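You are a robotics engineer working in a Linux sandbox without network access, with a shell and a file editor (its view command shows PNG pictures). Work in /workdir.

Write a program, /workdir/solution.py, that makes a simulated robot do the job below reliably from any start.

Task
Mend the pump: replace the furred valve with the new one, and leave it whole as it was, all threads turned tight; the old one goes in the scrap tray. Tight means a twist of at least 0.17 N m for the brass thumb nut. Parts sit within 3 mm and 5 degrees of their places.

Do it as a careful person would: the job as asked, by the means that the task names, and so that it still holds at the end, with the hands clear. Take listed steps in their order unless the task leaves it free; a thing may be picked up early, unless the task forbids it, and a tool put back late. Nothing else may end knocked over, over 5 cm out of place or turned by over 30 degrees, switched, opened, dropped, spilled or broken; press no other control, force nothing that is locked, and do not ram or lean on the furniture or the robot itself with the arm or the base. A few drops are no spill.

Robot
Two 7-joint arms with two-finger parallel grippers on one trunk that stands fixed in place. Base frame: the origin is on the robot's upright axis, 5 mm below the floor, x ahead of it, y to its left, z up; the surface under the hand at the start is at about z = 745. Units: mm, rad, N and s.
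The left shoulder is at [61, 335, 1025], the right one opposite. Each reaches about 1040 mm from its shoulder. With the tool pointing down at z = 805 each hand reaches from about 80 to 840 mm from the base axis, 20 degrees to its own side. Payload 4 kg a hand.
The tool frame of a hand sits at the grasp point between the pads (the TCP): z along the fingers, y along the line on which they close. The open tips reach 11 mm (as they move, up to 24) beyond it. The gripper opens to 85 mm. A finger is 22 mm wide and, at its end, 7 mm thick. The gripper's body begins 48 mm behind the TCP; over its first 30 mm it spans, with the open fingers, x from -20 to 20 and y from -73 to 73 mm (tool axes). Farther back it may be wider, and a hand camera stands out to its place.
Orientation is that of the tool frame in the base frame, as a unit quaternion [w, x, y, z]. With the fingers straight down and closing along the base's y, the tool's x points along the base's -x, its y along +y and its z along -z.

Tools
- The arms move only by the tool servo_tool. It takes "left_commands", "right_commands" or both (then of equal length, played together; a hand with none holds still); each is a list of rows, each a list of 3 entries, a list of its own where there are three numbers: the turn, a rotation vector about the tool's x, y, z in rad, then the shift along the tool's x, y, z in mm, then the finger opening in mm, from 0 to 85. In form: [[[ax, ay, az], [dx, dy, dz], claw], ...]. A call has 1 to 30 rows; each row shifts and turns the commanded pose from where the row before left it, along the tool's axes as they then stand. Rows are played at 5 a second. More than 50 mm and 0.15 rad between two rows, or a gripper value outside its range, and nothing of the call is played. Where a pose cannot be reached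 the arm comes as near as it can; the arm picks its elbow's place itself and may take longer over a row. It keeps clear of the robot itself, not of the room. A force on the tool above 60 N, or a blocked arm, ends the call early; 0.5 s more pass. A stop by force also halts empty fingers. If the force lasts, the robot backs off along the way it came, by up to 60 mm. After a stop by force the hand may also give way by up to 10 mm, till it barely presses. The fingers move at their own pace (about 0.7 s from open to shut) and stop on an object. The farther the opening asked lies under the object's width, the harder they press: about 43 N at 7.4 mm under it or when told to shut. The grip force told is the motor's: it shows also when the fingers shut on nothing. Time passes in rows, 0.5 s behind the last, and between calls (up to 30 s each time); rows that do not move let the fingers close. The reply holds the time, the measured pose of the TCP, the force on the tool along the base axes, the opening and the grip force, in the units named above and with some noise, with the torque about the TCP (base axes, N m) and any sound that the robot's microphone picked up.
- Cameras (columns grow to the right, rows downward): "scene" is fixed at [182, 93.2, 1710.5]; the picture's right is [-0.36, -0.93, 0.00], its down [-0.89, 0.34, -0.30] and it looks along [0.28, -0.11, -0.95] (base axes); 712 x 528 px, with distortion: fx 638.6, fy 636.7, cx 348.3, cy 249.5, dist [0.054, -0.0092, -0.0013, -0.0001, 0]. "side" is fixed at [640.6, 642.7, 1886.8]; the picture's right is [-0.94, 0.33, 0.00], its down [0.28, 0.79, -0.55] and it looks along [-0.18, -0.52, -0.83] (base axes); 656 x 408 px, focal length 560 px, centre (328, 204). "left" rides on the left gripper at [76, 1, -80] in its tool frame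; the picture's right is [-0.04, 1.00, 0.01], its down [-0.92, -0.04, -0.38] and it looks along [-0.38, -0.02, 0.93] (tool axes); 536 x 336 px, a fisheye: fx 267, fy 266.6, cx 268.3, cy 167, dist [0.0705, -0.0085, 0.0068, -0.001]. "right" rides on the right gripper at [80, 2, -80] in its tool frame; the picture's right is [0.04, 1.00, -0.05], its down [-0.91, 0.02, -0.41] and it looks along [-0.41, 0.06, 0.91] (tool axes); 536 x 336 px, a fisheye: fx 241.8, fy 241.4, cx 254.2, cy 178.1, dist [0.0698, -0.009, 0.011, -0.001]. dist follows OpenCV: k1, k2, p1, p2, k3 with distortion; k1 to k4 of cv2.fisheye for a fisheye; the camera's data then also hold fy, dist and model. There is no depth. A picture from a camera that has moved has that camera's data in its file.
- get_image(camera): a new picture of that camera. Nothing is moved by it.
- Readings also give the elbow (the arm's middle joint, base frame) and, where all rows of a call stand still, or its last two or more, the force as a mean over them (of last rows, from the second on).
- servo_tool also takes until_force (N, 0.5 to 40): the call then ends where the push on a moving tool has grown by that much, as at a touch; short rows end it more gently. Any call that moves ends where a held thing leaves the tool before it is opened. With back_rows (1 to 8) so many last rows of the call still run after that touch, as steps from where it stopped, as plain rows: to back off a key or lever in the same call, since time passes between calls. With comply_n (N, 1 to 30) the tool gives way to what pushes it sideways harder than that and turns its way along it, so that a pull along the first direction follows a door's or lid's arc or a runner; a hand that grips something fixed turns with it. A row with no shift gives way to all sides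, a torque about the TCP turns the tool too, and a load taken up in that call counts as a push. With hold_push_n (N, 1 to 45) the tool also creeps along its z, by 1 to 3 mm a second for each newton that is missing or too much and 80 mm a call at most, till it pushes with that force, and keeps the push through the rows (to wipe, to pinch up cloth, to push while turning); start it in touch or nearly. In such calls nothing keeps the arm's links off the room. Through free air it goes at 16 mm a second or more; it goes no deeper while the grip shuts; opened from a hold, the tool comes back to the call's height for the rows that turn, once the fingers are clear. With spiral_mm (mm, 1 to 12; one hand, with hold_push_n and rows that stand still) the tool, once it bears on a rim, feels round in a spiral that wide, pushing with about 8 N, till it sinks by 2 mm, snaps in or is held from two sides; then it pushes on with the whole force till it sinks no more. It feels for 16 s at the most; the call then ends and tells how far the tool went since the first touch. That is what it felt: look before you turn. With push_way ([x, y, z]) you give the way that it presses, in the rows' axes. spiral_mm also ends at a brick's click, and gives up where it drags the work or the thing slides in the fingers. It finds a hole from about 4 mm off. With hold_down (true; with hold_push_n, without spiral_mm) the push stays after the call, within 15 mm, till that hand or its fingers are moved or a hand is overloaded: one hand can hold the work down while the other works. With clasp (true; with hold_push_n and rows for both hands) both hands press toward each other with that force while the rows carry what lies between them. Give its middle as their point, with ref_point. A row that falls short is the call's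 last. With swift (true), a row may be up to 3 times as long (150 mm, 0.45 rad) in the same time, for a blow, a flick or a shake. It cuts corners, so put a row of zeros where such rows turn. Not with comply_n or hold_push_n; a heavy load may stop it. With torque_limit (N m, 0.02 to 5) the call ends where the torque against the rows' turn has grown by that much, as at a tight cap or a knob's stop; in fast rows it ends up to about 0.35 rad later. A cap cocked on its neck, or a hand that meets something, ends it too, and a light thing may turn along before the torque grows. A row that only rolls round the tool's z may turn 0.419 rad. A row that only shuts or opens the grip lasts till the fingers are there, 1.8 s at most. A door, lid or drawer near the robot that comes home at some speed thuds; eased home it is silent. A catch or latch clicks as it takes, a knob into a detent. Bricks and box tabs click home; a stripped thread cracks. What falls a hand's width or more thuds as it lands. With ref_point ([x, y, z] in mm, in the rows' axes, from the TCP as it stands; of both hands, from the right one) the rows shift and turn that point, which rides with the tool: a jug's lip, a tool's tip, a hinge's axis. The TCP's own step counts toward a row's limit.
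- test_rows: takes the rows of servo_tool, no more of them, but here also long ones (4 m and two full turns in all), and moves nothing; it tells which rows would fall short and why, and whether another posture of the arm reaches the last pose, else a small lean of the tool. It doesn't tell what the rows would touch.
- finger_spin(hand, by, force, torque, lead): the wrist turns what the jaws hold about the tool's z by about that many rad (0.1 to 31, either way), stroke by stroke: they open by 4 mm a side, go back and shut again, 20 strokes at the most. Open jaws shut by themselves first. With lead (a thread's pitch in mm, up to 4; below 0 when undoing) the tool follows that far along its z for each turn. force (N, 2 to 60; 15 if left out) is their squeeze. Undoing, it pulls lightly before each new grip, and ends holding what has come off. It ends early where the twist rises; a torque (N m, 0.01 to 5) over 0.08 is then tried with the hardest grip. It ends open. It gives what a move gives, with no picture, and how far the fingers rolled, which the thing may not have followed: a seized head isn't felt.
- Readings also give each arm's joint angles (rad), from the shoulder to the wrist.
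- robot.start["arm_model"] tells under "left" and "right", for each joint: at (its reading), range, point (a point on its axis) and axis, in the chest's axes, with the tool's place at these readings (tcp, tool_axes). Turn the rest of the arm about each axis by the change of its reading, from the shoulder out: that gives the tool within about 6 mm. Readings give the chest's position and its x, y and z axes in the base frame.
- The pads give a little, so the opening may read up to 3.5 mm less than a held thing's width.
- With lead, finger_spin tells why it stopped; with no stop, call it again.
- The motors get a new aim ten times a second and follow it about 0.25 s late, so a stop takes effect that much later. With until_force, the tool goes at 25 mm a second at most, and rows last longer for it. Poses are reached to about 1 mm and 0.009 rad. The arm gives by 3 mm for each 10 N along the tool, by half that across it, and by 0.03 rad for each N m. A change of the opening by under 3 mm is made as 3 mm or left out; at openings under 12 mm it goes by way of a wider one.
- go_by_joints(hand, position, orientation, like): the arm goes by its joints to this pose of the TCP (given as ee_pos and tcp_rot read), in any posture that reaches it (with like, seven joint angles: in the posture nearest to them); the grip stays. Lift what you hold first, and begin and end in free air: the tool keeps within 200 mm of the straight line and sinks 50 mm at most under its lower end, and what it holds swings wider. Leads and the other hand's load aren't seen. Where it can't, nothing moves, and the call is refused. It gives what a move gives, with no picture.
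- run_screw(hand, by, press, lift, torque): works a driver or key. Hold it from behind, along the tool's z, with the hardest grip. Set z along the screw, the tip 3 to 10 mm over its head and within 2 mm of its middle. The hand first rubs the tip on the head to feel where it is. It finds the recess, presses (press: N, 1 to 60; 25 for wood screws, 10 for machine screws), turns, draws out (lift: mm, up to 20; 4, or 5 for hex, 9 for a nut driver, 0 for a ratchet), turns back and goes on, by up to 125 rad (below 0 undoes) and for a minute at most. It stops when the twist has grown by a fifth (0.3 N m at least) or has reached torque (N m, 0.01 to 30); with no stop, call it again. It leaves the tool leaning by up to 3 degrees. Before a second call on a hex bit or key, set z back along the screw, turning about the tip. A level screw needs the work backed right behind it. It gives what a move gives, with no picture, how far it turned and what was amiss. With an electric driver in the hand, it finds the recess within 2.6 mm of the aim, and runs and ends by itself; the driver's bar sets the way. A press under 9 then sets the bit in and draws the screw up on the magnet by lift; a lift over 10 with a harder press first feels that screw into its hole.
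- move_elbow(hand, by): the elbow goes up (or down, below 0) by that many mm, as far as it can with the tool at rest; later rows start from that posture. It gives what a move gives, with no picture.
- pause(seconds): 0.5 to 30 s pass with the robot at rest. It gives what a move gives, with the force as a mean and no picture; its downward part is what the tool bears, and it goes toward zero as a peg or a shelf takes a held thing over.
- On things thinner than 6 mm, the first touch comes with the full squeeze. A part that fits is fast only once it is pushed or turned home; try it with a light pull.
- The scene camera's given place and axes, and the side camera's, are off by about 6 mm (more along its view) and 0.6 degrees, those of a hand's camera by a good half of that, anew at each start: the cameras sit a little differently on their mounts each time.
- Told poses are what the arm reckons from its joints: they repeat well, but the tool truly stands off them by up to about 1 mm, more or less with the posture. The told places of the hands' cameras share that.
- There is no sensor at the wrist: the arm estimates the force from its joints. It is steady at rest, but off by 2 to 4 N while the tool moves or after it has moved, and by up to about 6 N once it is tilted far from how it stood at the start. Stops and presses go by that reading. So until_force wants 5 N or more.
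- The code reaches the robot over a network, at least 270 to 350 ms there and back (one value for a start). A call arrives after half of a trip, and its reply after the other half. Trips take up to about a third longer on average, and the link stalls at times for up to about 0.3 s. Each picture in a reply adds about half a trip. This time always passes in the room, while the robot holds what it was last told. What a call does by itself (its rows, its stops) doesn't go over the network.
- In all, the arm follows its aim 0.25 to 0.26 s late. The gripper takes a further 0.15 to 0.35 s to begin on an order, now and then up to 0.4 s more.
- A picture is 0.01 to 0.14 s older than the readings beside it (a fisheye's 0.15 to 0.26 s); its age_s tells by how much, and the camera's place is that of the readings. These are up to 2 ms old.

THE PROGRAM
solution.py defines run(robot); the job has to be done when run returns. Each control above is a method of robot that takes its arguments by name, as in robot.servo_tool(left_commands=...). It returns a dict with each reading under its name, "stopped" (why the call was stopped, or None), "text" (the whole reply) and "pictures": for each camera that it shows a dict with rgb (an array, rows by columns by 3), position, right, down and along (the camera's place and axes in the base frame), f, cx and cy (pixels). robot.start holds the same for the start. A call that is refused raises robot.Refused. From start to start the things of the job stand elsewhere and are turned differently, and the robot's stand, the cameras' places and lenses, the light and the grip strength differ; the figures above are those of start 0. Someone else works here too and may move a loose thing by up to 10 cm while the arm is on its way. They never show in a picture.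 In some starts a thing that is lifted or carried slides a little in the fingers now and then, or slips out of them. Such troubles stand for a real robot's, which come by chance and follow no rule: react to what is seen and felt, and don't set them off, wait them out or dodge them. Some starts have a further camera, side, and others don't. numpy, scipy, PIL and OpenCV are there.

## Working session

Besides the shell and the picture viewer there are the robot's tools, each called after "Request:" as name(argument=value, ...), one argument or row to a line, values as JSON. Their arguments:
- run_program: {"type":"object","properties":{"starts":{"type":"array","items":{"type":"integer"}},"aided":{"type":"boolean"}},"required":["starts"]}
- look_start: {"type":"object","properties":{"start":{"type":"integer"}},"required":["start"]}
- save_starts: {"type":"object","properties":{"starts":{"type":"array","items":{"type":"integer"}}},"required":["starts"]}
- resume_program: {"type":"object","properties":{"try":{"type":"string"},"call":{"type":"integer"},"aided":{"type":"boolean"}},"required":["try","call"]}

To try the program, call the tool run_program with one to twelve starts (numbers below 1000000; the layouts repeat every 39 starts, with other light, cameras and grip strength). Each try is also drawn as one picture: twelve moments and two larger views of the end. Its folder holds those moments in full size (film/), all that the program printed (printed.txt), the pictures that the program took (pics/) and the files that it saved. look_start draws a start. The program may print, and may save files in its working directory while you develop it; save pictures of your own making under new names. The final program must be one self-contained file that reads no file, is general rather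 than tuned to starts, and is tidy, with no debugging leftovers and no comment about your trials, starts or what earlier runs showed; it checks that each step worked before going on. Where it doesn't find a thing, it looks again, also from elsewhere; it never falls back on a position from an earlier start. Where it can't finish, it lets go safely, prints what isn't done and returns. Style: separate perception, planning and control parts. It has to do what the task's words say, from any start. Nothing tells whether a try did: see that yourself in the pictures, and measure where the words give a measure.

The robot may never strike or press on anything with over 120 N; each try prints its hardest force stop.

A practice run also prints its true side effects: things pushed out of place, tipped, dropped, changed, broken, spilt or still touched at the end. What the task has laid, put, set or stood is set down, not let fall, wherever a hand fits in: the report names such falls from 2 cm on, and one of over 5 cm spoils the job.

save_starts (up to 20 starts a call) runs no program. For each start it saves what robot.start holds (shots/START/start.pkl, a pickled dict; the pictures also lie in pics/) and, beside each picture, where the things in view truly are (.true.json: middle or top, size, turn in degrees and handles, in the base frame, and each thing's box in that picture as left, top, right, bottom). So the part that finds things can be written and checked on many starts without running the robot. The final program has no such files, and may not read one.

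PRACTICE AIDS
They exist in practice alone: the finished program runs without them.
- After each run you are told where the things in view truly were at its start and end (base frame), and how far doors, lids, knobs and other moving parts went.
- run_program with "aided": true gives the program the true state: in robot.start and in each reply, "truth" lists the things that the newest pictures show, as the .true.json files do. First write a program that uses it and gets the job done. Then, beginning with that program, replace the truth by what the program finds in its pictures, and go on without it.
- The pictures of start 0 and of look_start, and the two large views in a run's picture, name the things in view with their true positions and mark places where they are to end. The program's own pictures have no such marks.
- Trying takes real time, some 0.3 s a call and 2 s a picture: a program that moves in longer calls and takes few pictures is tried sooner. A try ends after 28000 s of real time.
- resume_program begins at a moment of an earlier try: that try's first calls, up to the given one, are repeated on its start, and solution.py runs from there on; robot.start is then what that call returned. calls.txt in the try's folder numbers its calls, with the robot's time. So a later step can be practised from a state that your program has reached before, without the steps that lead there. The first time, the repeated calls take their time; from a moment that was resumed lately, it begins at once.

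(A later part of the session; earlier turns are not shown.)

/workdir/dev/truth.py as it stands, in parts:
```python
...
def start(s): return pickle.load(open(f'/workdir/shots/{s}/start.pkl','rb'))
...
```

```bash
cd /workdir && cat src/b_perception.py
```

```text
# ---------------------------------------------------------------------------
# Perception
# ---------------------------------------------------------------------------

RAY_SPREAD = 0.3
MOUNT_SPREAD = np.array([3.5] * 3 + [0.007] * 3)


class View:
    """A picture with its camera. `mount` corrects the camera's told place and axes."""

    def __init__(self, picture, mount=(0.0,) * 6, fingers=None):
        self.rgb = picture['rgb'].astype(np.float32)
        self.told_position = np.array(picture['position'], float)
        self.told_axes = np.column_stack([picture[k] for k in ('right', 'down', 'along')])
        self.focal = np.array([picture['f'], picture.get('fy', picture['f'])])
        self.centre = np.array([picture['cx'], picture['cy']]) - 0.5
        self.dist = np.array(picture.get('dist', np.zeros(5)), float)
        self.fisheye = picture.get('model') == 'fisheye'
        self.fingers = fingers      # tip, axes and opening of the hand that bears the camera
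        self.remount(mount)

    def remount(self, mount):
        self.position = self.told_position + self.told_axes @ mount[:3]
        self.axes = self.told_axes @ rotation(mount[3:])

    def project(self, points):
        x, y, z = np.moveaxis((points - self.position) @ self.axes, -1, 0)
        k = self.dist
        if self.fisheye:
            r = np.hypot(x, y) + 1e-9
            angle = np.arctan2(r, np.maximum(z, 0))
            gain = angle * np.polyval([*k[::-1], 1], angle ** 2) / r
            u, v = x * gain, y * gain
        else:
            x, y = x / np.maximum(z, 1), y / np.maximum(z, 1)
            x, y = np.clip(x, -2, 2), np.clip(y, -2, 2)
            r2 = np.minimum(x * x + y * y, 1.0)
            gain = np.polyval([k[4], k[1], k[0], 1], r2)
            u = x * gain + 2 * k[2] * x * y + k[3] * (r2 + 2 * x * x)
            v = y * gain + 2 * k[3] * x * y + k[2] * (r2 + 2 * y * y)
        return np.stack([u, v], -1) * self.focal + self.centre

    def sees(self, points):
        """Whether the points lie in the picture and not behind the camera's own fingers."""
        pixels = self.project(points)
        seen = np.all((pixels > 1) & (pixels < np.array(self.rgb.shape[1::-1]) - 2), -1)
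        if self.fingers:
            tip, axes, opening = self.fingers
            eye, rays = (self.position - tip) @ axes, (points - self.position) @ axes
            for side in (12.0, 0.0, -12.0):
                share = (side - eye[0]) / np.minimum(rays[..., 0], -1e-6)
                out = abs(eye[1] + share * rays[..., 1]) - opening / 2
                back = -(eye[2] + share * rays[..., 2])
                seen &= ~((share < 1) & (back > -1) & (out > -1) & (out < 14 + 1.2 * back))
        return seen

    def slide(self, point, z):
        """The point that is seen in the same direction, at another height."""
        ray = point - self.position
        return self.position + ray * (z - self.position[2]) / ray[..., 2:]


class Grid:
    """Square cells on a level plane."""

    def __init__(self, centre, half, cell):
        self.cell = cell
        steps = np.arange(-int(half / cell), int(half / cell) + 1) * cell
        x, y = np.meshgrid(steps, steps, indexing='ij')
        self.points = centre + np.stack([x, y, np.zeros_like(x)], -1)

    def blur(self, layer, sigma):
        return cv2.GaussianBlur(np.float32(layer), (0, 0), sigma / self.cell)

    def shifted(self, layer, offset):
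        """For each cell, the layer's value at that offset from it."""
        move = np.float32([[1, 0, -offset[1] / self.cell], [0, 1, -offset[0] / self.cell]])
        return cv2.warpAffine(np.float32(layer), move, layer.shape[1::-1])

    def gather(self, layer, offsets):
        return np.array([self.shifted(layer, offset) for offset in offsets])

    def value(self, layer, points):
        index = (np.atleast_2d(points) - self.points[0, 0])[:, :2] / self.cell
        return ndimage.map_coordinates(np.float32(layer), index.T, order=1, mode='nearest')

    def peaks(self, score, least, spacing):
        """Indices of the local maxima, best first."""
        size = 2 * int(spacing / self.cell) + 1
        top = (score >= least) & (score == ndimage.maximum_filter(score, size))
        return sorted(map(tuple, np.argwhere(top)), key=lambda index: -score[index])


class Plan(Grid):
    """A picture redrawn on a level plane, as if seen from straight above."""

    def __init__(self, view, centre, half, cell):
        super().__init__(centre, half, cell)
        pixels = np.float32(view.project(self.points))
        self.rgb = np.maximum(cv2.remap(view.rgb, pixels, None, cv2.INTER_CUBIC), 0)
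        self.seen = view.sees(self.points)

    def excess(self, more, less):
        """By what share one colour channel exceeds another."""
        a, b = self.rgb[..., 'rgb'.index(more)], self.rgb[..., 'rgb'.index(less)]
        return (a - b) / (a + b + 20)


class Ray:
    """The line of sight to a numbered point. It follows when its view is remounted."""

    def __init__(self, view, index, point):
        self.view, self.index = view, index
        direction = (point - view.position) @ view.axes
        self.direction = direction / np.linalg.norm(direction)

    def miss(self, point):
        return np.cross(self.view.axes @ self.direction, point - self.view.position)


@dataclass(eq=False)
class Pose:
    foot: np.ndarray        # the middle of the thing's underside
    yaw: float
    tilt: float = 0.0
    score: float = 0.0      # how clearly it was seen


def best_turns(plan, score_at, yaws, least, spacing, height):
    """Sightings where score_at(yaw), a layer, is best over place and yaw."""
    best = np.full(plan.seen.shape, -np.inf, np.float32)
    best_yaw = np.zeros_like(best)
    for yaw in yaws:
        score = score_at(yaw)
        best_yaw[score > best] = yaw
        best = np.maximum(best, score)
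    return [Pose(plan.points[i] - height * UP, float(best_yaw[i]), score=float(best[i]))
            for i in plan.peaks(best, least, spacing)]


def mark_score(plan, shape):
    """Near 1 where a cell is the middle of one of the shape's marks."""
    tone = plan.blur(shape.tone(plan.rgb), 0.7)
    face = plan.gather(tone, np.vstack([ring * heading(around(12)) for ring in shape.rings]))
    low = np.sort(face, 0)[1]
    score = (low - plan.blur(tone, 0.3 * shape.mark_radius)) / (abs(face.mean(0)) + 15)
    return np.clip(np.minimum(score, low / 25), 0, 1) * plan.seen


def brass_disc_score(plan, radius):
    """High where a cell is the middle of a disc of brass, which may glare white."""
    rgb, ways = plan.blur(plan.rgb, 0.7), radius * heading(around(12))
    face = np.median(plan.gather(rgb, 0.65 * ways[::3]), 0)
    steps = [np.linalg.norm(plan.gather(rgb, far * ways) - face, axis=-1) for far in (1.05, 1.25)]
    rim = np.sort(np.maximum(*steps), 0)[2] / (0.15 * np.linalg.norm(face, axis=-1) + 30)
    return np.minimum(rim, np.maximum(brass_tone(face) / 80, (face[..., 1] - 160) / 80))


def find_pump(view, centre, half):
    """Sightings of the closed pump: a blue plate with two barbs and three brass nuts."""
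    plate = Plan(view, centre + PLATE_HEIGHT * UP, half, 2.0)
    tops = Plan(view, centre + (PLATE_HEIGHT + NUT.face) * UP, half, 2.0)
    blue = plate.blur(np.clip((plate.excess('b', 'r') - 0.04) / 0.1, 0, 1), 2.5)
    disc = plate.gather(blue, 0.8 * BODY_RADIUS * heading(around(16))).mean(0)
    brass = tops.blur(np.clip(brass_tone(tops.rgb) / 45, 0, 1), 4.0)
    holes = tops.blur(ndimage.maximum_filter(mark_score(tops, NUT_ON_STUD), 3), 2.0)
    nut = brass * (0.5 + np.minimum(2 * holes, 0.5))

    def score_at(yaw):
        barbs = plate.gather(blue, 0.8 * BARB_REACH * heading(yaw + np.radians([90, -90])))
        gaps = plate.gather(blue, 0.8 * BARB_REACH * heading(yaw + np.radians([45, -45, 180])))
        nuts = tops.gather(nut, LUGS @ rotation(yaw * UP).T)
        return disc * barbs.mean(0) * (1 - gaps.mean(0)) * nuts.mean(0)

    return best_turns(plate, score_at, around(72), 0.25, 40, PLATE_HEIGHT)


def find_parts(view, shape, centre, half):
    """Sightings of a loose part that stands upright at the height of `centre`."""
    plan = Plan(view, centre + shape.face * UP, half + shape.radius, 1.0)
    marks = mark_score(plan, shape)
    if len(shape.marks) == 1:
        score = np.minimum(marks, brass_disc_score(plan, shape.radius))
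        return best_turns(plan, lambda yaw: score, [0.0], shape.least_score, 10, shape.face)
    marks = plan.blur(ndimage.maximum_filter(marks, 3), 1.0)
    yaws = np.arange(0, shape.symmetry, 1.5 / np.linalg.norm(shape.marks[0]))

    def score_at(yaw):
        scores = plan.gather(marks, shape.marks @ rotation(yaw * UP).T)
        return (scores.sum(0) - scores.max(0)) / (len(scores) - 1)

    return best_turns(plan, score_at, yaws, shape.least_score, shape.radius, shape.face)


def centre_mark(view, shape, guess, slack):
    """The exact middle of the mark within `slack` of the guess, or None."""
    plan = Plan(view, guess, slack + 1.3 * max(shape.rings), 0.4)
    score = mark_score(plan, shape) * (apart(plan.points, guess) <= slack)
    peaks = plan.peaks(score, 0.15, slack)
    if not peaks:
        return None
    tone, middle = shape.tone(plan.rgb), plan.points[peaks[0]]
    for _ in range(3):
        distance = apart(plan.points, middle)
        face = np.percentile(tone[abs(distance - shape.rings[0]) < 0.5], 25)
        core = np.median(tone[distance < 0.6 * shape.mark_radius])
        depth = (face - tone) / max(face - core, 1)
        weight = np.clip(2 * depth - 0.5, 0, 1) * (distance < shape.rings[0]) + 1e-9
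        middle = np.tensordot(weight, plan.points) / weight.sum()
    spread = np.cov(plan.points[..., :2].reshape(-1, 2).T, aweights=weight.ravel())
    short, long = 2 * np.sqrt(np.linalg.eigvalsh(spread))
    whole = long - short < 0.9 and abs(short - shape.mark_radius) < 1.3
    return middle if whole else None


def find_tray(view, centre, half):
    """Sightings of the red scrap tray; the yaw is that of its long side."""
    plan = Plan(view, centre + 0.8 * TRAY_HEIGHT * UP, half + TRAY_SIZE[1], 3.0)
    red = plan.excess('r', 'g') - 0.5 * abs(plan.excess('g', 'b'))
    red = np.clip((red - 0.1) / 0.08, 0, 1) * plan.seen
    offsets = Grid(np.zeros(3), 0.8 * TRAY_SIZE[1], plan.cell).points

    def score_at(yaw):
        out = np.max(abs(offsets @ rotation(yaw * UP))[..., :2] - np.flip(TRAY_SIZE) / 2, -1)
        inside, border = (out > -20) & (out < 0), (out > 0) & (out < 14)
        kernel = inside / inside.sum() - border / border.sum()
        return cv2.filter2D(np.float32(red), -1, np.float32(kernel))

    return best_turns(plan, score_at, around(36) / 2, 0.6, 60, 0.8 * TRAY_HEIGHT)


def measure_marks(view, shape, foot, yaw, slack):
    """Rays to those marks of a part that show whole, near where they should be."""
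    rays = []
    for index, guess in enumerate(shape.marks_at(foot, yaw)):
        point = centre_mark(view, shape, guess, slack) if view.sees(guess) else None
        if point is not None:
            rays.append(Ray(view, index, point))
    return rays


def misses(rays, points):
    """By how much each ray passes its point, softened so that a stray ray does little harm."""
    off = np.array([ray.miss(points[ray.index]) for ray in rays]) / RAY_SPREAD
    return (off / (1 + (off ** 2).sum(1, keepdims=True) / 4) ** 0.25).ravel()


def typical_miss(rays, points):
    return np.median([np.linalg.norm(ray.miss(points[ray.index])) for ray in rays])


def calibrate(rays, guess, felt):
    """A hand camera's mount, and the points that it saw from several poses.

    `felt` holds the heights of points that are known by touch, by their index.
    """
    def residuals(x):
        for view in {ray.view for ray in rays}:
            view.remount(x[:6] * MOUNT_SPREAD)
        points = guess + x[6:].reshape(-1, 3)
        heights = [(points[index, 2] - z) / 0.2 for index, z in felt.items()]
        return np.concatenate([misses(rays, points), x[:6], x[6:] / 30, heights])

    x = least_squares(residuals, np.zeros(6 + guess.size)).x
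    residuals(x)
    return x[:6] * MOUNT_SPREAD, guess + x[6:].reshape(-1, 3)


def fit_pose(rays, shape, guess, spread):
    """The pose of a part that suits the rays to its marks, and their typical miss.

    `spread` tells how far the guess may be off sideways and in height.
    """
    spreads = np.array([spread[0], spread[0], spread[1], 0.1, 0.1, 0.3])
    marks = shape.marks_at(np.zeros(3), guess.yaw) - shape.face * UP

    def points(x):
        step = x * spreads
        return guess.foot + shape.face * UP + step[:3] + marks @ rotation(step[3:]).T

    x = least_squares(lambda x: np.concatenate([misses(rays, points(x)), x]), np.zeros(6)).x
    step = x * spreads
    pose = Pose(guess.foot + step[:3], guess.yaw + step[5], math.hypot(*step[3:5]))
    return pose, typical_miss(rays, points(x))


def fit_lugs(points):
    """Axis, yaw and size of the pump whose nuts are at these points."""
    model, seen = ((p - p.mean(0))[:, :2] @ [1, 1j] for p in (LUGS, points))
    factor = np.vdot(model, seen) / np.vdot(model, model)
    yaw, scale = float(np.angle(factor)), float(abs(factor))
    return (points - scale * LUGS @ rotation(yaw * UP).T).mean(0), yaw, scale


def behind_pump(view, points, foot):
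    """Whether the pump may hide these points."""
    return np.any([apart(view.slide(points, foot[2] + height), foot) < radius for height, radius
                   in ((30, 42), (60, 45), (80, 66), (100, 74), (120, 66))], 0)


def largest_patch(mask):
    labels, count = ndimage.label(mask)
    return labels == 1 + np.argmax(np.bincount(labels.ravel())[1:]) if count else mask


class BenchMap(Grid):
    """Where the bench round the pump is bare."""

    HALF = 400.0

    def __init__(self, pump_foot):
        super().__init__(pump_foot, self.HALF, 2.0)
        self.centre = pump_foot
        self.looks = np.zeros(self.points.shape[:2])
        self.bare_looks = np.zeros_like(self.looks)

    def add(self, view):
        """Count what has the bench's one smooth colour as bare. New looks weigh most."""
        plan = Plan(view, self.centre, self.HALF, self.cell)
        seen = ndimage.binary_erosion(plan.seen, iterations=5)
        seen &= apart(plan.points, view.position) < 1.5 * (view.position[2] - self.centre[2])
        seen &= ~behind_pump(view, plan.points, self.centre)
        logs = np.log(plan.blur(plan.rgb, 2.4) + 15)
        light, colour = logs[..., 1], logs[..., ::2] - logs[..., 1:2]
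        slope = (np.hypot(*np.gradient(light, self.cell))
                 + 2 * np.hypot(*np.gradient(colour, self.cell, axis=(0, 1))).max(-1))
        smooth = ndimage.binary_opening(slope < 0.014, iterations=2)
        bench = largest_patch(smooth & seen & (light > math.log(75)))
        if not bench.any():
            return
        like = np.linalg.norm(colour - np.median(colour[bench], 0), axis=-1) < 0.12
        like &= abs(light - np.median(light[bench])) < 0.5
        labels = ndimage.label(smooth)[0]
        votes = np.bincount(labels.ravel(), (seen * (like - 0.6)).ravel())
        bare = smooth & (votes > 20)[labels]
        self.looks[seen] = 0.6 * self.looks[seen] + 1
        self.bare_looks[seen] = 0.6 * self.bare_looks[seen] + bare[seen]

    def room(self):
        """For each cell, how far bare bench reaches round it; below 0 where it is not bare."""
        bare = self.bare_looks > 0.62 * self.looks
        labels = ndimage.label(~bare, np.ones((3, 3)))[0]
        bare |= (np.bincount(labels.ravel()) < 40)[labels]
        bare = largest_patch(ndimage.binary_opening(bare, iterations=3))
        inside, outside = (ndimage.distance_transform_edt(mask) for mask in (bare, ~bare))
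        return self.cell * (inside - outside)

    def outline(self):
        """The bare bench together with the small things that stand on it."""
        return self.cell * ndimage.distance_transform_edt(self.room() > -100) > 90
```

```bash
cd /workdir && cat dev/lg.sh dev/lib.py dev/ed.py dev/build.sh; ls runs | tail -15; ls runs/017_start20; grep -n "out of reach" runs/017_start*/log.txt | cut -c1-200 | awk -F: '{print $1}' | uniq -c; awk '$1>=165 && $1<=176' runs/017_start20/log.txt | cut -c1-260; sed -n 170,175p runs/017_start20/calls.txt | cut -c1-300
```

```text
# lg.sh run pattern before after [nth] [width]
f=/workdir/runs/$1/log.txt; n=$(grep -n -- "$2" $f | sed -n "${5:-1}p" | cut -d: -f1); sed -n "$((n-$3)),$((n+$4))p" $f | sed 's/  */ /g;s/the force on the tool changed.*/FORCE/;s/the torque grew.*/TORQUE/;s/ (\(left\|right\) hand)//' | cut -c1-${6:-150}
import glob,pickle,sys,time
for f in sorted(glob.glob('/workdir/src/[a-d]_*.py')): exec(compile(open(f).read(),f,'exec'))
np.set_printoptions(precision=2, suppress=True, linewidth=200)
from truth import truth,start
S=[13,20,36,19,28,7,8,21,3,6,24,30]
def load(s,side): return pickle.load(open(f'/workdir/runs/013_start{s}/{side}_pics.pkl','rb'))
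def things(T,n): return [t for t in (T['truth'] if isinstance(T,dict) else T) if t['name']==n]
def circ(N):
    N=np.array(N); return np.linalg.solve(np.c_[2*N[:,:2],np.ones(3)],(N[:,:2]**2).sum(1))[:2]
def save(name,ims,cols):
    ims=[np.clip(i if i.ndim==3 else np.dstack([i*255.]*3),0,255).astype(np.uint8) for i in ims]
    while len(ims)%cols: ims.append(ims[0]*0)
    cv2.imwrite(name,np.vstack([np.hstack(ims[i:i+cols]) for i in range(0,len(ims),cols)])[...,::-1])
def V(P,mount=np.zeros(6)): return View(P,mount,(P['tip'],P['R'],P['w']) if P.get('model')=='fisheye' and 'w' in P else None)
def views(d):
    out=[]
    with open(f'/workdir/runs/{d}/views.pkl','rb') as f:
        while 1:
            try: Q=pickle.load(f)
            except EOFError: return out
            Q['rgb']=cv2.imdecode(Q['png'],1); Q['v']=V(Q,Q['mount']); out.append(Q)
def edit(p,*pairs):
    p='/workdir/src/'+{'a':'a_head.py','b':'b_perception.py','c':'c_planning.py','d':'d_control.py'}[p]; s=open(p).read()
    for a,b in zip(pairs[::2],pairs[1::2]):
        assert s.count(a)==1,(s.count(a),a)
        s=s.replace(a,b)
    open(p,'w').write(s)
cd /workdir; cat src/a_*.py src/b_*.py src/c_*.py src/d_*.py > solution.py
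if [ "$1" != final ]; then cat dev/shim.py $@ >> solution.py; fi
python3 -c "import solution"; python3 -m pyflakes solution.py 2>/dev/null; wc -l solution.py
015_start3
015_start36
016_start3
017_start13
017_start2
017_start20
017_start21
017_start24
017_start28
017_start36
017_start38
017_start4
017_start5
017_start6
017_start9
calls.txt
film
film.png
log.txt
pics
printed.txt
solution.py
views.pkl
     18 runs/017_start20/log.txt
     38 runs/017_start36/log.txt
 165  520.8         . l 3 [583.5 150.  901.8] y-77 l0.1 F [-0.6 -0.6 -1.1] T 0.04 w 85.2 g 0.2
 166  520.8        PIC 26 measure [('valve', [628.0, 159.0, 746.0], 141.0, 0)]
 166  520.8        fit new valve 12 rays d [ 0.3 -0.4 -0.7] dyaw -1.9 [Pose([628.  159.1 732.3] yaw 51.4 tilt 2.5 s0.00) 0.31]
 166  520.8     < measure Pose([628.  159.1 732.3] yaw 51.4 tilt 2.5 s0.00)
 166  520.8    > pick_up new valve 2.99 0.00
 167  526.9        . l 22 [628.1 159.  801.6] y171 l0.3 F [-0.8 -0.1 -0.7] T 0.1 w 28.4 g 0.1
 168  526.9       PIC 27 pick_up [('valve', [628.0, 159.0, 746.0], 141.0, 0)]
 168  526.9       fit new valve 6 rays d [-0.2  0.4 -0.1] dyaw -0.0 [Pose([627.8 159.5 732.9] yaw 51.4 tilt 0.9 s0.00) 0.19]
 169  529.0        . l 3 [627.5 159.6 764.1] y171 l0.2 F [-0.1  0.  -2.2] T 0.1 w 28.4 g 0.0
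 169  529.0     > approach [627.8 159.5 747. ]
 170  530.6         . l 4 [627.3 159.7 746.3] y171 l0.3 F [ 0.  -0.6 -0.9] T 0.06 w 28.4 g 0.1
 170  530.6     < approach False
 171  532.4        . l 1 [627.6 159.7 746.7] y171 l0.1 F [-0.1 -0.6 -0.9] T 0.08 w 13.9 g 42.2
 172  533.7        . l 2 [627.4 159.7 751.8] y171 l0.2 F [-0.3 -0.7 -2.5] T -0.2 w 13.9 g 41.7
 172  533.7   > insert 86.00 6.00 12
 173  536.3       . l 14 [640.9 102.1 891.3] y165 l0.3 F [-1.7  1.6 -0.4] T 0.03 w 13.9 g 42.4 left hand out of reach, approached as far as the arm can: row 8 (row 8: joint 1 at its end (1 is at the should
 174  537.5       . l 2 [640.6 102.  890.8] y165 l0.3 F [-1.5  1.7 -0.4] T 0.02 w 13.9 g 41.9
 174  537.5    > check_hold
 175  537.5       PIC 28 check_hold [('valve', [641.0, 102.0, 890.0], 135.0, 0)]
 175  537.5       fit new valve 2 rays d [-0.1  0.  -0. ] dyaw 0.4 [Pose([640.5 102.  877. ] yaw 45.8 tilt 0.5 s0.00) 0.11]
 175  537.5    > feel 834.98 3 12
 175  537.5     > approach [664.9 -4.2 817.6] 1.50 12 20.40
 176  539.2         . l 24 [640.6 102.  890.8] y165 l0.3 F [-1.5  1.7 -0.4] T 0.03 w 13.9 g 41.9 left hand out of reach, approached as far as the arm can: row 1 (row 1: joint 1 at its end (1 is at the should
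170 530.6 s servo_tool
171 532.4 s servo_tool
172 533.7 s servo_tool
173 536.3 s servo_tool
174 537.5 s servo_tool
175 537.9 s get_image
```

```bash
cd /workdir/dev && cat truth.py | head -40; cat > t20.py <<'E'
from lib import *
s=start(20)
for side in ('left','right'):
    m=s['arm_model'][side]
    print(side, {k:v for k,v in m.items() if k!='joints'} if isinstance(m,dict) else None)
    for j in m['joints']: print(j)
for n in range(39):
    s=start(n); print(n, np.array(s['left_joint angles']), np.array(s['right_joint angles']), np.array(s['left_ee_pos']))
E
python3 t20.py; grep -m1 "out of reach" ../runs/017_start36/log.txt; ls *.py
```

```text
import json,glob,pickle
def truth(s):
    T={}
    for f in glob.glob(f'/workdir/shots/{s}/pics/*.true.json'):
        for t in json.load(open(f))['things']:
            T[(t['name'],tuple(t.get('centre',t.get('top'))))]=t
    return list(T.values())
def start(s): return pickle.load(open(f'/workdir/shots/{s}/start.pkl','rb'))
if __name__=='__main__':
  for s in range(39):
    T=truth(s); d=start(s)
    g=lambda n:[( [int(x) for x in t.get('centre',t.get('top'))],int(t['yaw']),t.get('tilt')) for t in T if t['name']==n]
    print(s,len(d['pictures']),'head',g('pump head'),[t['size'][0] for t in T if t['name']=='pump head'],'valve',g('valve'),'tray',g('pump scrap'),g('leaflet'))
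left {'at': [-0.10961, 0.26337, -0.66811, 1.48929, 0.16284, 1.44496, 2.5782], 'range': [[-3.05433, 3.05433], [-2.19911, 2.19911], [-3.05433, 3.05433], [0.03491, 2.53073], [-3.05433, 3.05433], [-2.04204, 2.04204], [-3.05433, 3.05433]], 'point': [[60.0, 330.0, -128.4], [59.4, 335.3, 0.0], [113.2, 347.7, 203.1], [164.4, 348.3, 407.3], [336.1, 232.7, 382.2], [424.9, 176.5, 369.0], [424.9, 176.3, 201.5]], 'axis': [[0.0, 0.0, -1.0], [-0.1094, 0.994, 0.0], [0.2588, 0.0285, 0.9655], [0.5086, 0.8457, -0.1613], [0.8395, -0.5287, -0.1251], [0.5329, 0.8462, -0.0005], [0.0001, -0.0007, -1.0]], 'slides': [False, False, False, False, False, False, False], 'tcp': [424.9, 176.2, 59.5], 'tool_axes': [[-1.0, -0.0014, -0.0001], [-0.0014, 1.0, -0.0007], [0.0001, -0.0007, -1.0]]}
 263  742.0          . r 28 [681.3 -84.3 894.2] y-87 l19.8 F [-1.9  1.4 -2.1] T 0.0 w 23.4 g 43.2 right hand out of reach, approached as far as the arm can: row 18 (row 18: joint 4 at its end (1 is at the sho
arm0.py
base.py
e1.py
e2.py
e3.py
e4.py
e5.py
e6.py
e7.py
e8.py
e9.py
ed.py
lib.py
mont.py
shim.py
t1.py
t2.py
t20.py
t3.py
t4.py
t5.py
t6.py
t7.py
t8.py
tab.py
truth.py
v0.py
x1.pyTraceback (most recent call last):
  File "/workdir/dev/t20.py", line 6, in <module>
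    for j in m['joints']: print(j)
             ~^^^^^^^^^^
KeyError: 'joints'
```

```bash
cd /workdir/dev && cat > t20.py <<'E'
from lib import *
s=start(20)
print(s['arm_model']['right'])
for n in list(range(39))+[39,52,59,75,91,98,114,1000,2001]:
    s=start(n); print(n, np.array(s['left_joint angles'])[:4], np.array(s['right_joint angles'])[:4])
E
python3 t20.py; cat arm0.py; head -30 ../runs/017_start20/calls.txt | grep -v servo | grep -v image
```

```text
{'at': [-0.28449, 0.16022, -0.71175, 1.36747, 0.10402, 1.65422, 2.72865], 'range': [[-3.05433, 3.05433], [-2.19911, 2.19911], [-3.05433, 3.05433], [0.03491, 2.53073], [-3.05433, 3.05433], [-2.04204, 2.04204], [-3.05433, 3.05433]], 'point': [[60.0, -330.0, -128.4], [58.5, -335.2, 0.0], [88.9, -350.7, 207.7], [118.6, -354.3, 416.0], [306.3, -265.3, 433.6], [403.0, -222.9, 442.2], [402.5, -222.7, 274.7]], 'axis': [[0.0, 0.0, 1.0], [0.2807, 0.9598, 0.0], [-0.1532, 0.0448, -0.9872], [-0.4062, 0.9078, 0.1042], [-0.9132, -0.3993, -0.081], [-0.4007, 0.9162, 0.0007], [0.0024, 0.0003, 1.0]], 'slides': [False, False, False, False, False, False, False], 'tcp': [402.2, -222.8, 132.7], 'tool_axes': [[-1.0, 0.0007, 0.0024], [0.0007, 1.0, -0.0003], [-0.0024, -0.0003, -1.0]]}
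0 [ 0.15  0.26 -0.39  1.31] [-0.08  0.31 -0.74  1.31]
1 [-0.69  0.48 -1.55  1.51] [ 0.05  0.29 -0.56  1.34]
2 [ 0.21  0.35 -0.45  1.32] [-0.44  0.38 -1.17  1.51]
3 [-0.46  0.32 -0.81  1.41] [-0.09  0.31 -0.74  1.34]
4 [-0.    0.2  -0.47  1.43] [-0.08  0.32 -0.74  1.36]
5 [ 0.27  0.35 -0.4   1.24] [-0.79  0.39 -1.54  1.47]
6 [ 0.34  0.38 -0.33  1.32] [-0.38  0.13 -0.75  1.44]
7 [ 0.6   0.29 -0.18  1.48] [0.46 0.34 1.04 1.61]
8 [ 0.57  0.19 -0.13  1.36] [ 1.98 -0.51  1.14  1.59]
9 [ 0.07  0.33 -0.57  1.39] [ 0.19  0.09 -0.43  1.42]
10 [ 0.63  0.15 -0.01  1.36] [-0.72  0.72 -1.49  1.42]
11 [ 0.41  0.63 -0.27  0.78] [0.56 0.44 1.23 1.41]
12 [-0.19  0.29 -0.78  1.54] [-0.09  0.31 -0.75  1.35]
13 [ 0.16  0.37 -0.54  1.36] [-0.79  0.37 -1.53  1.43]
14 [-0.67  0.33 -1.36  1.37] [ 0.42  0.41 -0.26  1.33]
15 [-0.07  0.31 -0.74  1.27] [-0.14  0.25 -0.7   1.38]
16 [ 2.2  -0.44  1.43  1.6 ] [-0.01  0.31 -0.62  1.48]
17 [-0.13  0.2  -0.59  1.54] [-0.07  0.21 -0.58  1.32]
18 [ 0.43  0.17 -0.28  1.34] [-0.22  0.21 -0.72  1.41]
19 [0.67 0.51 0.   0.81] [0.7  0.39 1.35 1.47]
20 [-0.11  0.26 -0.67  1.49] [-0.28  0.16 -0.71  1.37]
21 [ 2.16 -0.42  1.41  1.6 ] [ 0.61  0.17 -0.05  1.35]
22 [-0.87  0.56 -1.84  1.49] [ 0.7   0.26 -0.05  1.34]
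23 [ 0.06  0.29 -0.55  1.3 ] [-0.25  0.19 -0.72  1.45]
24 [-0.17  0.25 -0.74  1.39] [-0.5   0.29 -1.14  1.39]
25 [-0.06  0.32 -0.69  1.5 ] [-0.73  0.56 -1.43  1.45]
26 [ 0.13  0.16 -0.26  1.52] [-0.11  0.26 -0.68  1.37]
27 [-0.11  0.28 -0.68  1.53] [-0.71  0.55 -1.34  1.53]
28 [ 2.03 -0.56  1.38  1.52] [ 0.74  0.29 -0.03  1.28]
29 [ 0.02  0.33 -0.65  1.34] [-0.78  0.39 -1.52  1.48]
30 [ 0.01  0.3  -0.63  1.33] [ 2.31 -0.79  1.38  1.6 ]
31 [-0.57  0.64 -1.38  1.45] [-0.27  0.3  -0.91  1.45]
32 [-0.06  0.19 -0.5   1.55] [-0.08  0.33 -0.75  1.41]
33 [ 0.27  0.1  -0.36  1.4 ] [-0.17  0.23 -0.7   1.39]
34 [ 0.67  0.25 -0.07  1.27] [0.58 0.5  1.16 1.4 ]
35 [-0.2   0.24 -0.74  1.44] [-0.48  0.53 -1.13  1.45]
36 [ 0.06  0.3  -0.57  1.3 ] [-0.56  0.53 -1.21  1.47]
37 [-0.7   0.54 -1.66  1.49] [-0.07  0.26 -0.64  1.34]
38 [-0.14  0.2  -0.59  1.58] [-0.29  0.53 -0.96  1.36]
39 [-0.04  0.19 -0.48  1.49] [-0.05  0.23 -0.59  1.29]
52 [ 0.13  0.35 -0.54  1.34] [-0.58  0.38 -1.31  1.51]
59 [ 0.06  0.2  -0.4   1.37] [-0.51  0.5  -1.16  1.39]
75 [-0.1   0.28 -0.68  1.5 ] [-0.56  0.26 -1.14  1.42]
91 [ 0.09  0.19 -0.35  1.48] [-0.11  0.28 -0.72  1.38]
98 [ 0.47  0.12 -0.15  1.37] [-0.33  0.45 -0.87  1.4 ]
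114 [-0.01  0.31 -0.64  1.38] [ 0.58  0.12 -0.04  1.38]
1000 [ 0.14  0.37 -0.55  1.42] [-0.93  0.36 -1.6   1.52]
2001 [-0.21  0.25 -0.8   1.32] [ 0.03  0.38 -0.69  1.45]
import math, time, pickle
import cv2
import numpy as np
from scipy.spatial.transform import Rotation
np.set_printoptions(precision=2, suppress=True, linewidth=200)
UP=np.array([0.,0.,1.])
TIP=24.0; WRIST=309.5+TIP; STRETCH=727.0
POINT_DOWN=np.diag([-1.,1.,-1.])
def turn(v): return Rotation.from_rotvec(v).as_matrix()
def wrap(a): return (a+math.pi)%(2*math.pi)-math.pi
class Arm:
    def __init__(s,robot,side):
        s.robot=robot; s.side=side; s.sign=1 if side=='left' else -1
        s.shoulder=np.array([60.,330.*s.sign,1024.7]); s.pics=[]
        s.reply=robot.start; s.opening=min(85.,s.read('gripper_width'))
        if s.read('grasp_force')>10: s.opening=0
        s.sync()
    def read(s,k): return s.reply[s.side+'_'+k]
    @property
    def axes(s):
        w,x,y,z=s.read('tcp_rot'); return Rotation.from_quat([x,y,z,w]).as_matrix()
    @property
    def tip(s): return np.array(s.read('ee_pos'))+TIP*s.axes[:,2]
    @property
    def width(s): return s.read('gripper_width')
    @property
    def force(s): return np.array(s.read('ft_force'))
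    def mid(s,p): return math.atan2(p[1]-s.shoulder[1],p[0]-s.shoulder[0])+s.sign*math.pi
    @property
    def yaw(s):
        m=s.axes@POINT_DOWN; a=math.atan2(m[1,0]-m[0,1],m[0,0]+m[1,1])
        g=s.mid(s.tip)-s.sign*s.read('joint angles')[6]
        return g+wrap(a-g)
    def sync(s,gain=1.0):
        p,R=np.array(s.read('ee_pos')),s.axes
        if gain>=1: s.aim,s.aimR=p,R; s.goal=s.tip; s.goal_yaw=s.yaw
        else:
            s.aim=s.aim+gain*(p-s.aim); s.aimR=s.aimR@turn(gain*Rotation.from_matrix(s.aimR.T@R).as_rotvec())
    def lean(s,p):
        d=np.asarray(p)-s.shoulder; h=math.hypot(d[0],d[1]); r=math.hypot(h,d[2])
        c=(r*r+WRIST**2-STRETCH**2)/(2*r*WRIST)
        return max(0.,math.pi/2+math.atan2(d[2],h)-math.acos(np.clip(c,-1,1)))
    def pose(s,p,yaw):
        d=np.asarray(p)-s.shoulder; ax=np.cross(d,UP); ax/=np.linalg.norm(ax)
        R=turn(ax*s.lean(p))@turn(UP*yaw)@POINT_DOWN
        return p-TIP*R[:,2],R
    def go(s,*legs,loaded=False,**opt):
        rows=[];p,yaw,w=s.goal,s.goal_yaw,s.opening
        for leg in legs:
            q=np.array(leg.get('to',p),float)+UP*leg.get('up',0); y=leg.get('yaw',yaw); w=leg.get('opening',w)
            n=max(leg.get('rows',1),math.ceil(np.linalg.norm(q-p)/leg.get('step',40)),math.ceil(abs(y-yaw)/leg.get('roll',0.14)))
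            rows+=[(p+(q-p)*k/n,yaw+(y-yaw)*k/n,w,np.linalg.norm(q-p)+abs(y-yaw)>0) for k in range(1,n+1)]
            p,yaw=q,y
        for i in range(0,len(rows),30):
            cmd=[]
            for p,yaw,w,moves in rows[i:i+30]:
                a,R=s.pose(p,yaw) if moves else (s.aim,s.aimR)
                cmd.append([np.round(Rotation.from_matrix(s.aimR.T@R).as_rotvec(),6).tolist(),np.round(s.aimR.T@(a-s.aim),4).tolist(),float(w)])
                s.aim,s.aimR,s.goal,s.goal_yaw,s.opening=a,R,p,yaw,w
            s.reply=s.robot.servo_tool(**{s.side+'_commands':cmd},**opt)
            if s.reply['stopped']:
                if 'until_force' in opt:
                    s.aim[2]=s.read('ee_pos')[2]; s.goal=np.array([*s.goal[:2],s.tip[2]])
                else: s.sync()
                break
            if not loaded: s.sync(0.35 if np.linalg.norm(s.aim-s.read('ee_pos'))<1.3 else 0.99)
        return s.reply['stopped']
    def show(s,tag):
        print(tag,'t',s.reply['clock'],'tip',s.tip,'yaw %.1f'%np.degrees(s.yaw),'F',s.force,'Tz',s.read('torque')[2],'w',s.width,'gf',s.read('grasp_force'),[l[:70] for l in s.reply['text'].split('\n') if not l.startswith(('left_','right_','chest','clock','left joints','right joints'))] or '')
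    def pic(s,tag='',cam=None):
        cam=cam or s.side
        r=s.robot.get_image(camera=cam); P=r['pictures'][cam]
        P['tip']=s.tip;P['R']=s.axes;P['tag']=tag;P['cam']=cam;P['truth']=r.get('truth'); P['w']=s.width; P['q']=s.read('joint angles')
        s.pics.append(P); pickle.dump(s.pics,open(s.side+'_pics.pkl','wb'))
        return P
def things(rep,name): return [t for t in rep['truth'] if t['name']==name]
```

```bash
cd /workdir && cat runs/017_start36/printed.txt | head -20; cat runs/017_start6/printed.txt; sh dev/lg.sh 017_start36 '! insert' 32 3 1 220
```

```text
Setback: the thumb nut slipped out of the fingers.
Setback: the new valve slipped out of the fingers.
Setback: the pump head did not go home.
Setback: nothing was felt under the hand.
Setback: nothing was felt under the hand.
Setback: nothing was felt under the hand.
Setback: nothing was felt under the hand.
Setback: nothing was felt under the hand.
Setback: nothing was felt under the hand.
Setback: nothing was felt under the hand.
Setback: nothing was felt under the hand.
Setback: nothing was felt under the hand.
Setback: nothing was felt under the hand.
Setback: nothing was felt under the hand.
Setback: nothing was felt under the hand.
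Not done: screw on thumb nut 1; screw on thumb nut 2; screw on thumb nut 3; see that the furred valve is still in the tray.
real 654 s, clock 850, calls 339
Setback: the new valve slipped out of the fingers.
Setback: the pump head has shifted in the fingers.
Setback: the pump head did not go home.
Setback: the thumb nut is no longer where it was.
The pump is mended.
real 1009 s, clock 1242, calls 417
 166 542.3 > locate_tray
 167 544.1 . r 2 [ 583.5 -115.2 906.2] y56 l0.0 F [ 1.5 -0.2 0.5] T 0.0 w 85.0 g 0.0
 168 544.1 PIC 27 search [('furred ', [584.0, -115.0, 755.0], -127.0, 0)]
 168 544.1 < lies_in_tray True
 168 544.1 < attempt True
 168 544.1 > attempt free_hand fit_new_valve
 168 544.1 > fetch new valve [655.5 -6.6 876.5] -0.12
 168 544.1 > locate new valve
 169 547.2 . r 7 [558.7 127.9 906.4] y65 l0.3 F [ 0.9 -0.1 -0.6] T -0.01 w 85.0 g 0.1
 170 547.2 PIC 28 search [('valve', [560.0, 128.0, 751.0], -127.0, 0)]
 170 547.2 > candidates new valve View
 170 547.2 < candidates [Pose([560.1 128.2 739.5] yaw 24.7 tilt 0.0 s0.40)]
 170 547.2 > measure new valve Pose([560.1 128.2 739.5] yaw 24.7 tilt 0.0 s0.40)
 171 555.0 . r 30 [592.5 150.8 906.8] y-83 l3.1 F [-0.1 0.3 -0.4] T -0.03 w 85.0 g 0.2
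 172 556.7 . r 4 [596.5 155. 906.9] y-54 l4.3 F [-0.1 -0.9 0.5] T -0.13 w 85.0 g 0.0
 173 556.7 PIC 29 measure [('valve', [560.0, 128.0, 751.0], -127.0, 0)]
 174 559.6 . r 3 [524.1 102.8 906. ] y-55 l0.1 F [-0.7 0.4 0.7] T -0.05 w 85.0 g 0.0
 175 559.6 PIC 30 measure [('valve', [560.0, 128.0, 751.0], -127.0, 0), ('brass t', [522.0, 43.0, 747.0], -105.0, 0)]
 175 559.6 fit new valve 12 rays d [-0.6 -0.5 -0.7] dyaw -1.8 [Pose([559.6 127.7 738.8] yaw 22.9 tilt 3.1 s0.00) 0.33]
 175 559.6 < measure Pose([559.6 127.7 738.8] yaw 22.9 tilt 3.1 s0.00)
 175 559.6 > pick_up new valve -2.74 0.00
 176 565.9 . r 20 [559.1 127.4 808.3] y-157 l0.2 F [ 1.8 -0.5 -0.1] T 0.0 w 27.3 g 0.0
 177 565.9 PIC 31 pick_up [('valve', [560.0, 128.0, 751.0], -127.0, 0)]
 177 565.9 fit new valve 6 rays d [-0.5 0.6 -0.1] dyaw 0.1 [Pose([559.1 128.2 739.4] yaw 23.0 tilt 1.7 s0.00) 0.25]
 178 567.8 . r 3 [559.4 127.7 770.5] y-157 l0.1 F [-0.2 -0.5 -0.1] T 0.12 w 27.3 g 0.1
 178 567.8 > approach [559.1 128.2 753.2]
 179 569.5 . r 4 [558.8 128.1 753.2] y-157 l0.1 F [-0.9 0.8 1.1] T 0.05 w 27.3 g 0.1
 179 569.5 < approach False
 180 570.9 . r 1 [559. 128.2 753.7] y-157 l0.2 F [-0.8 0.9 1.3] T 0.06 w 13.6 g 42.3
 181 572.2 . r 2 [559.2 128.2 758.4] y-157 l0.2 F [-0.9 0.8 -1.5] T 0.01 w 13.6 g 42.6
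 181 572.2 > insert 86.00 6.00 12
 182 573.8 . r 14 [559.7 127.7 833.9] y-157 l0.2 F [ 0.4 -0.3 0.6] T -0.01 w 0.0 g 33.6 stopped in row 3: the held thing left the tool; the commanded pose is now the measured one
 182 573.8 ! insert Trouble('the new valve slipped out of the fingers')
 182 573.8 > fetch new valve [655.5 -6.6 876.5] -0.12
 182 573.8 > locate new valve
 183 576.2 . r 5 [559.8 127.1 906.7] y-157 l0.1 F [-0.2 -1.2 0.1] T -0.07 w 85.0 g 0.1
```

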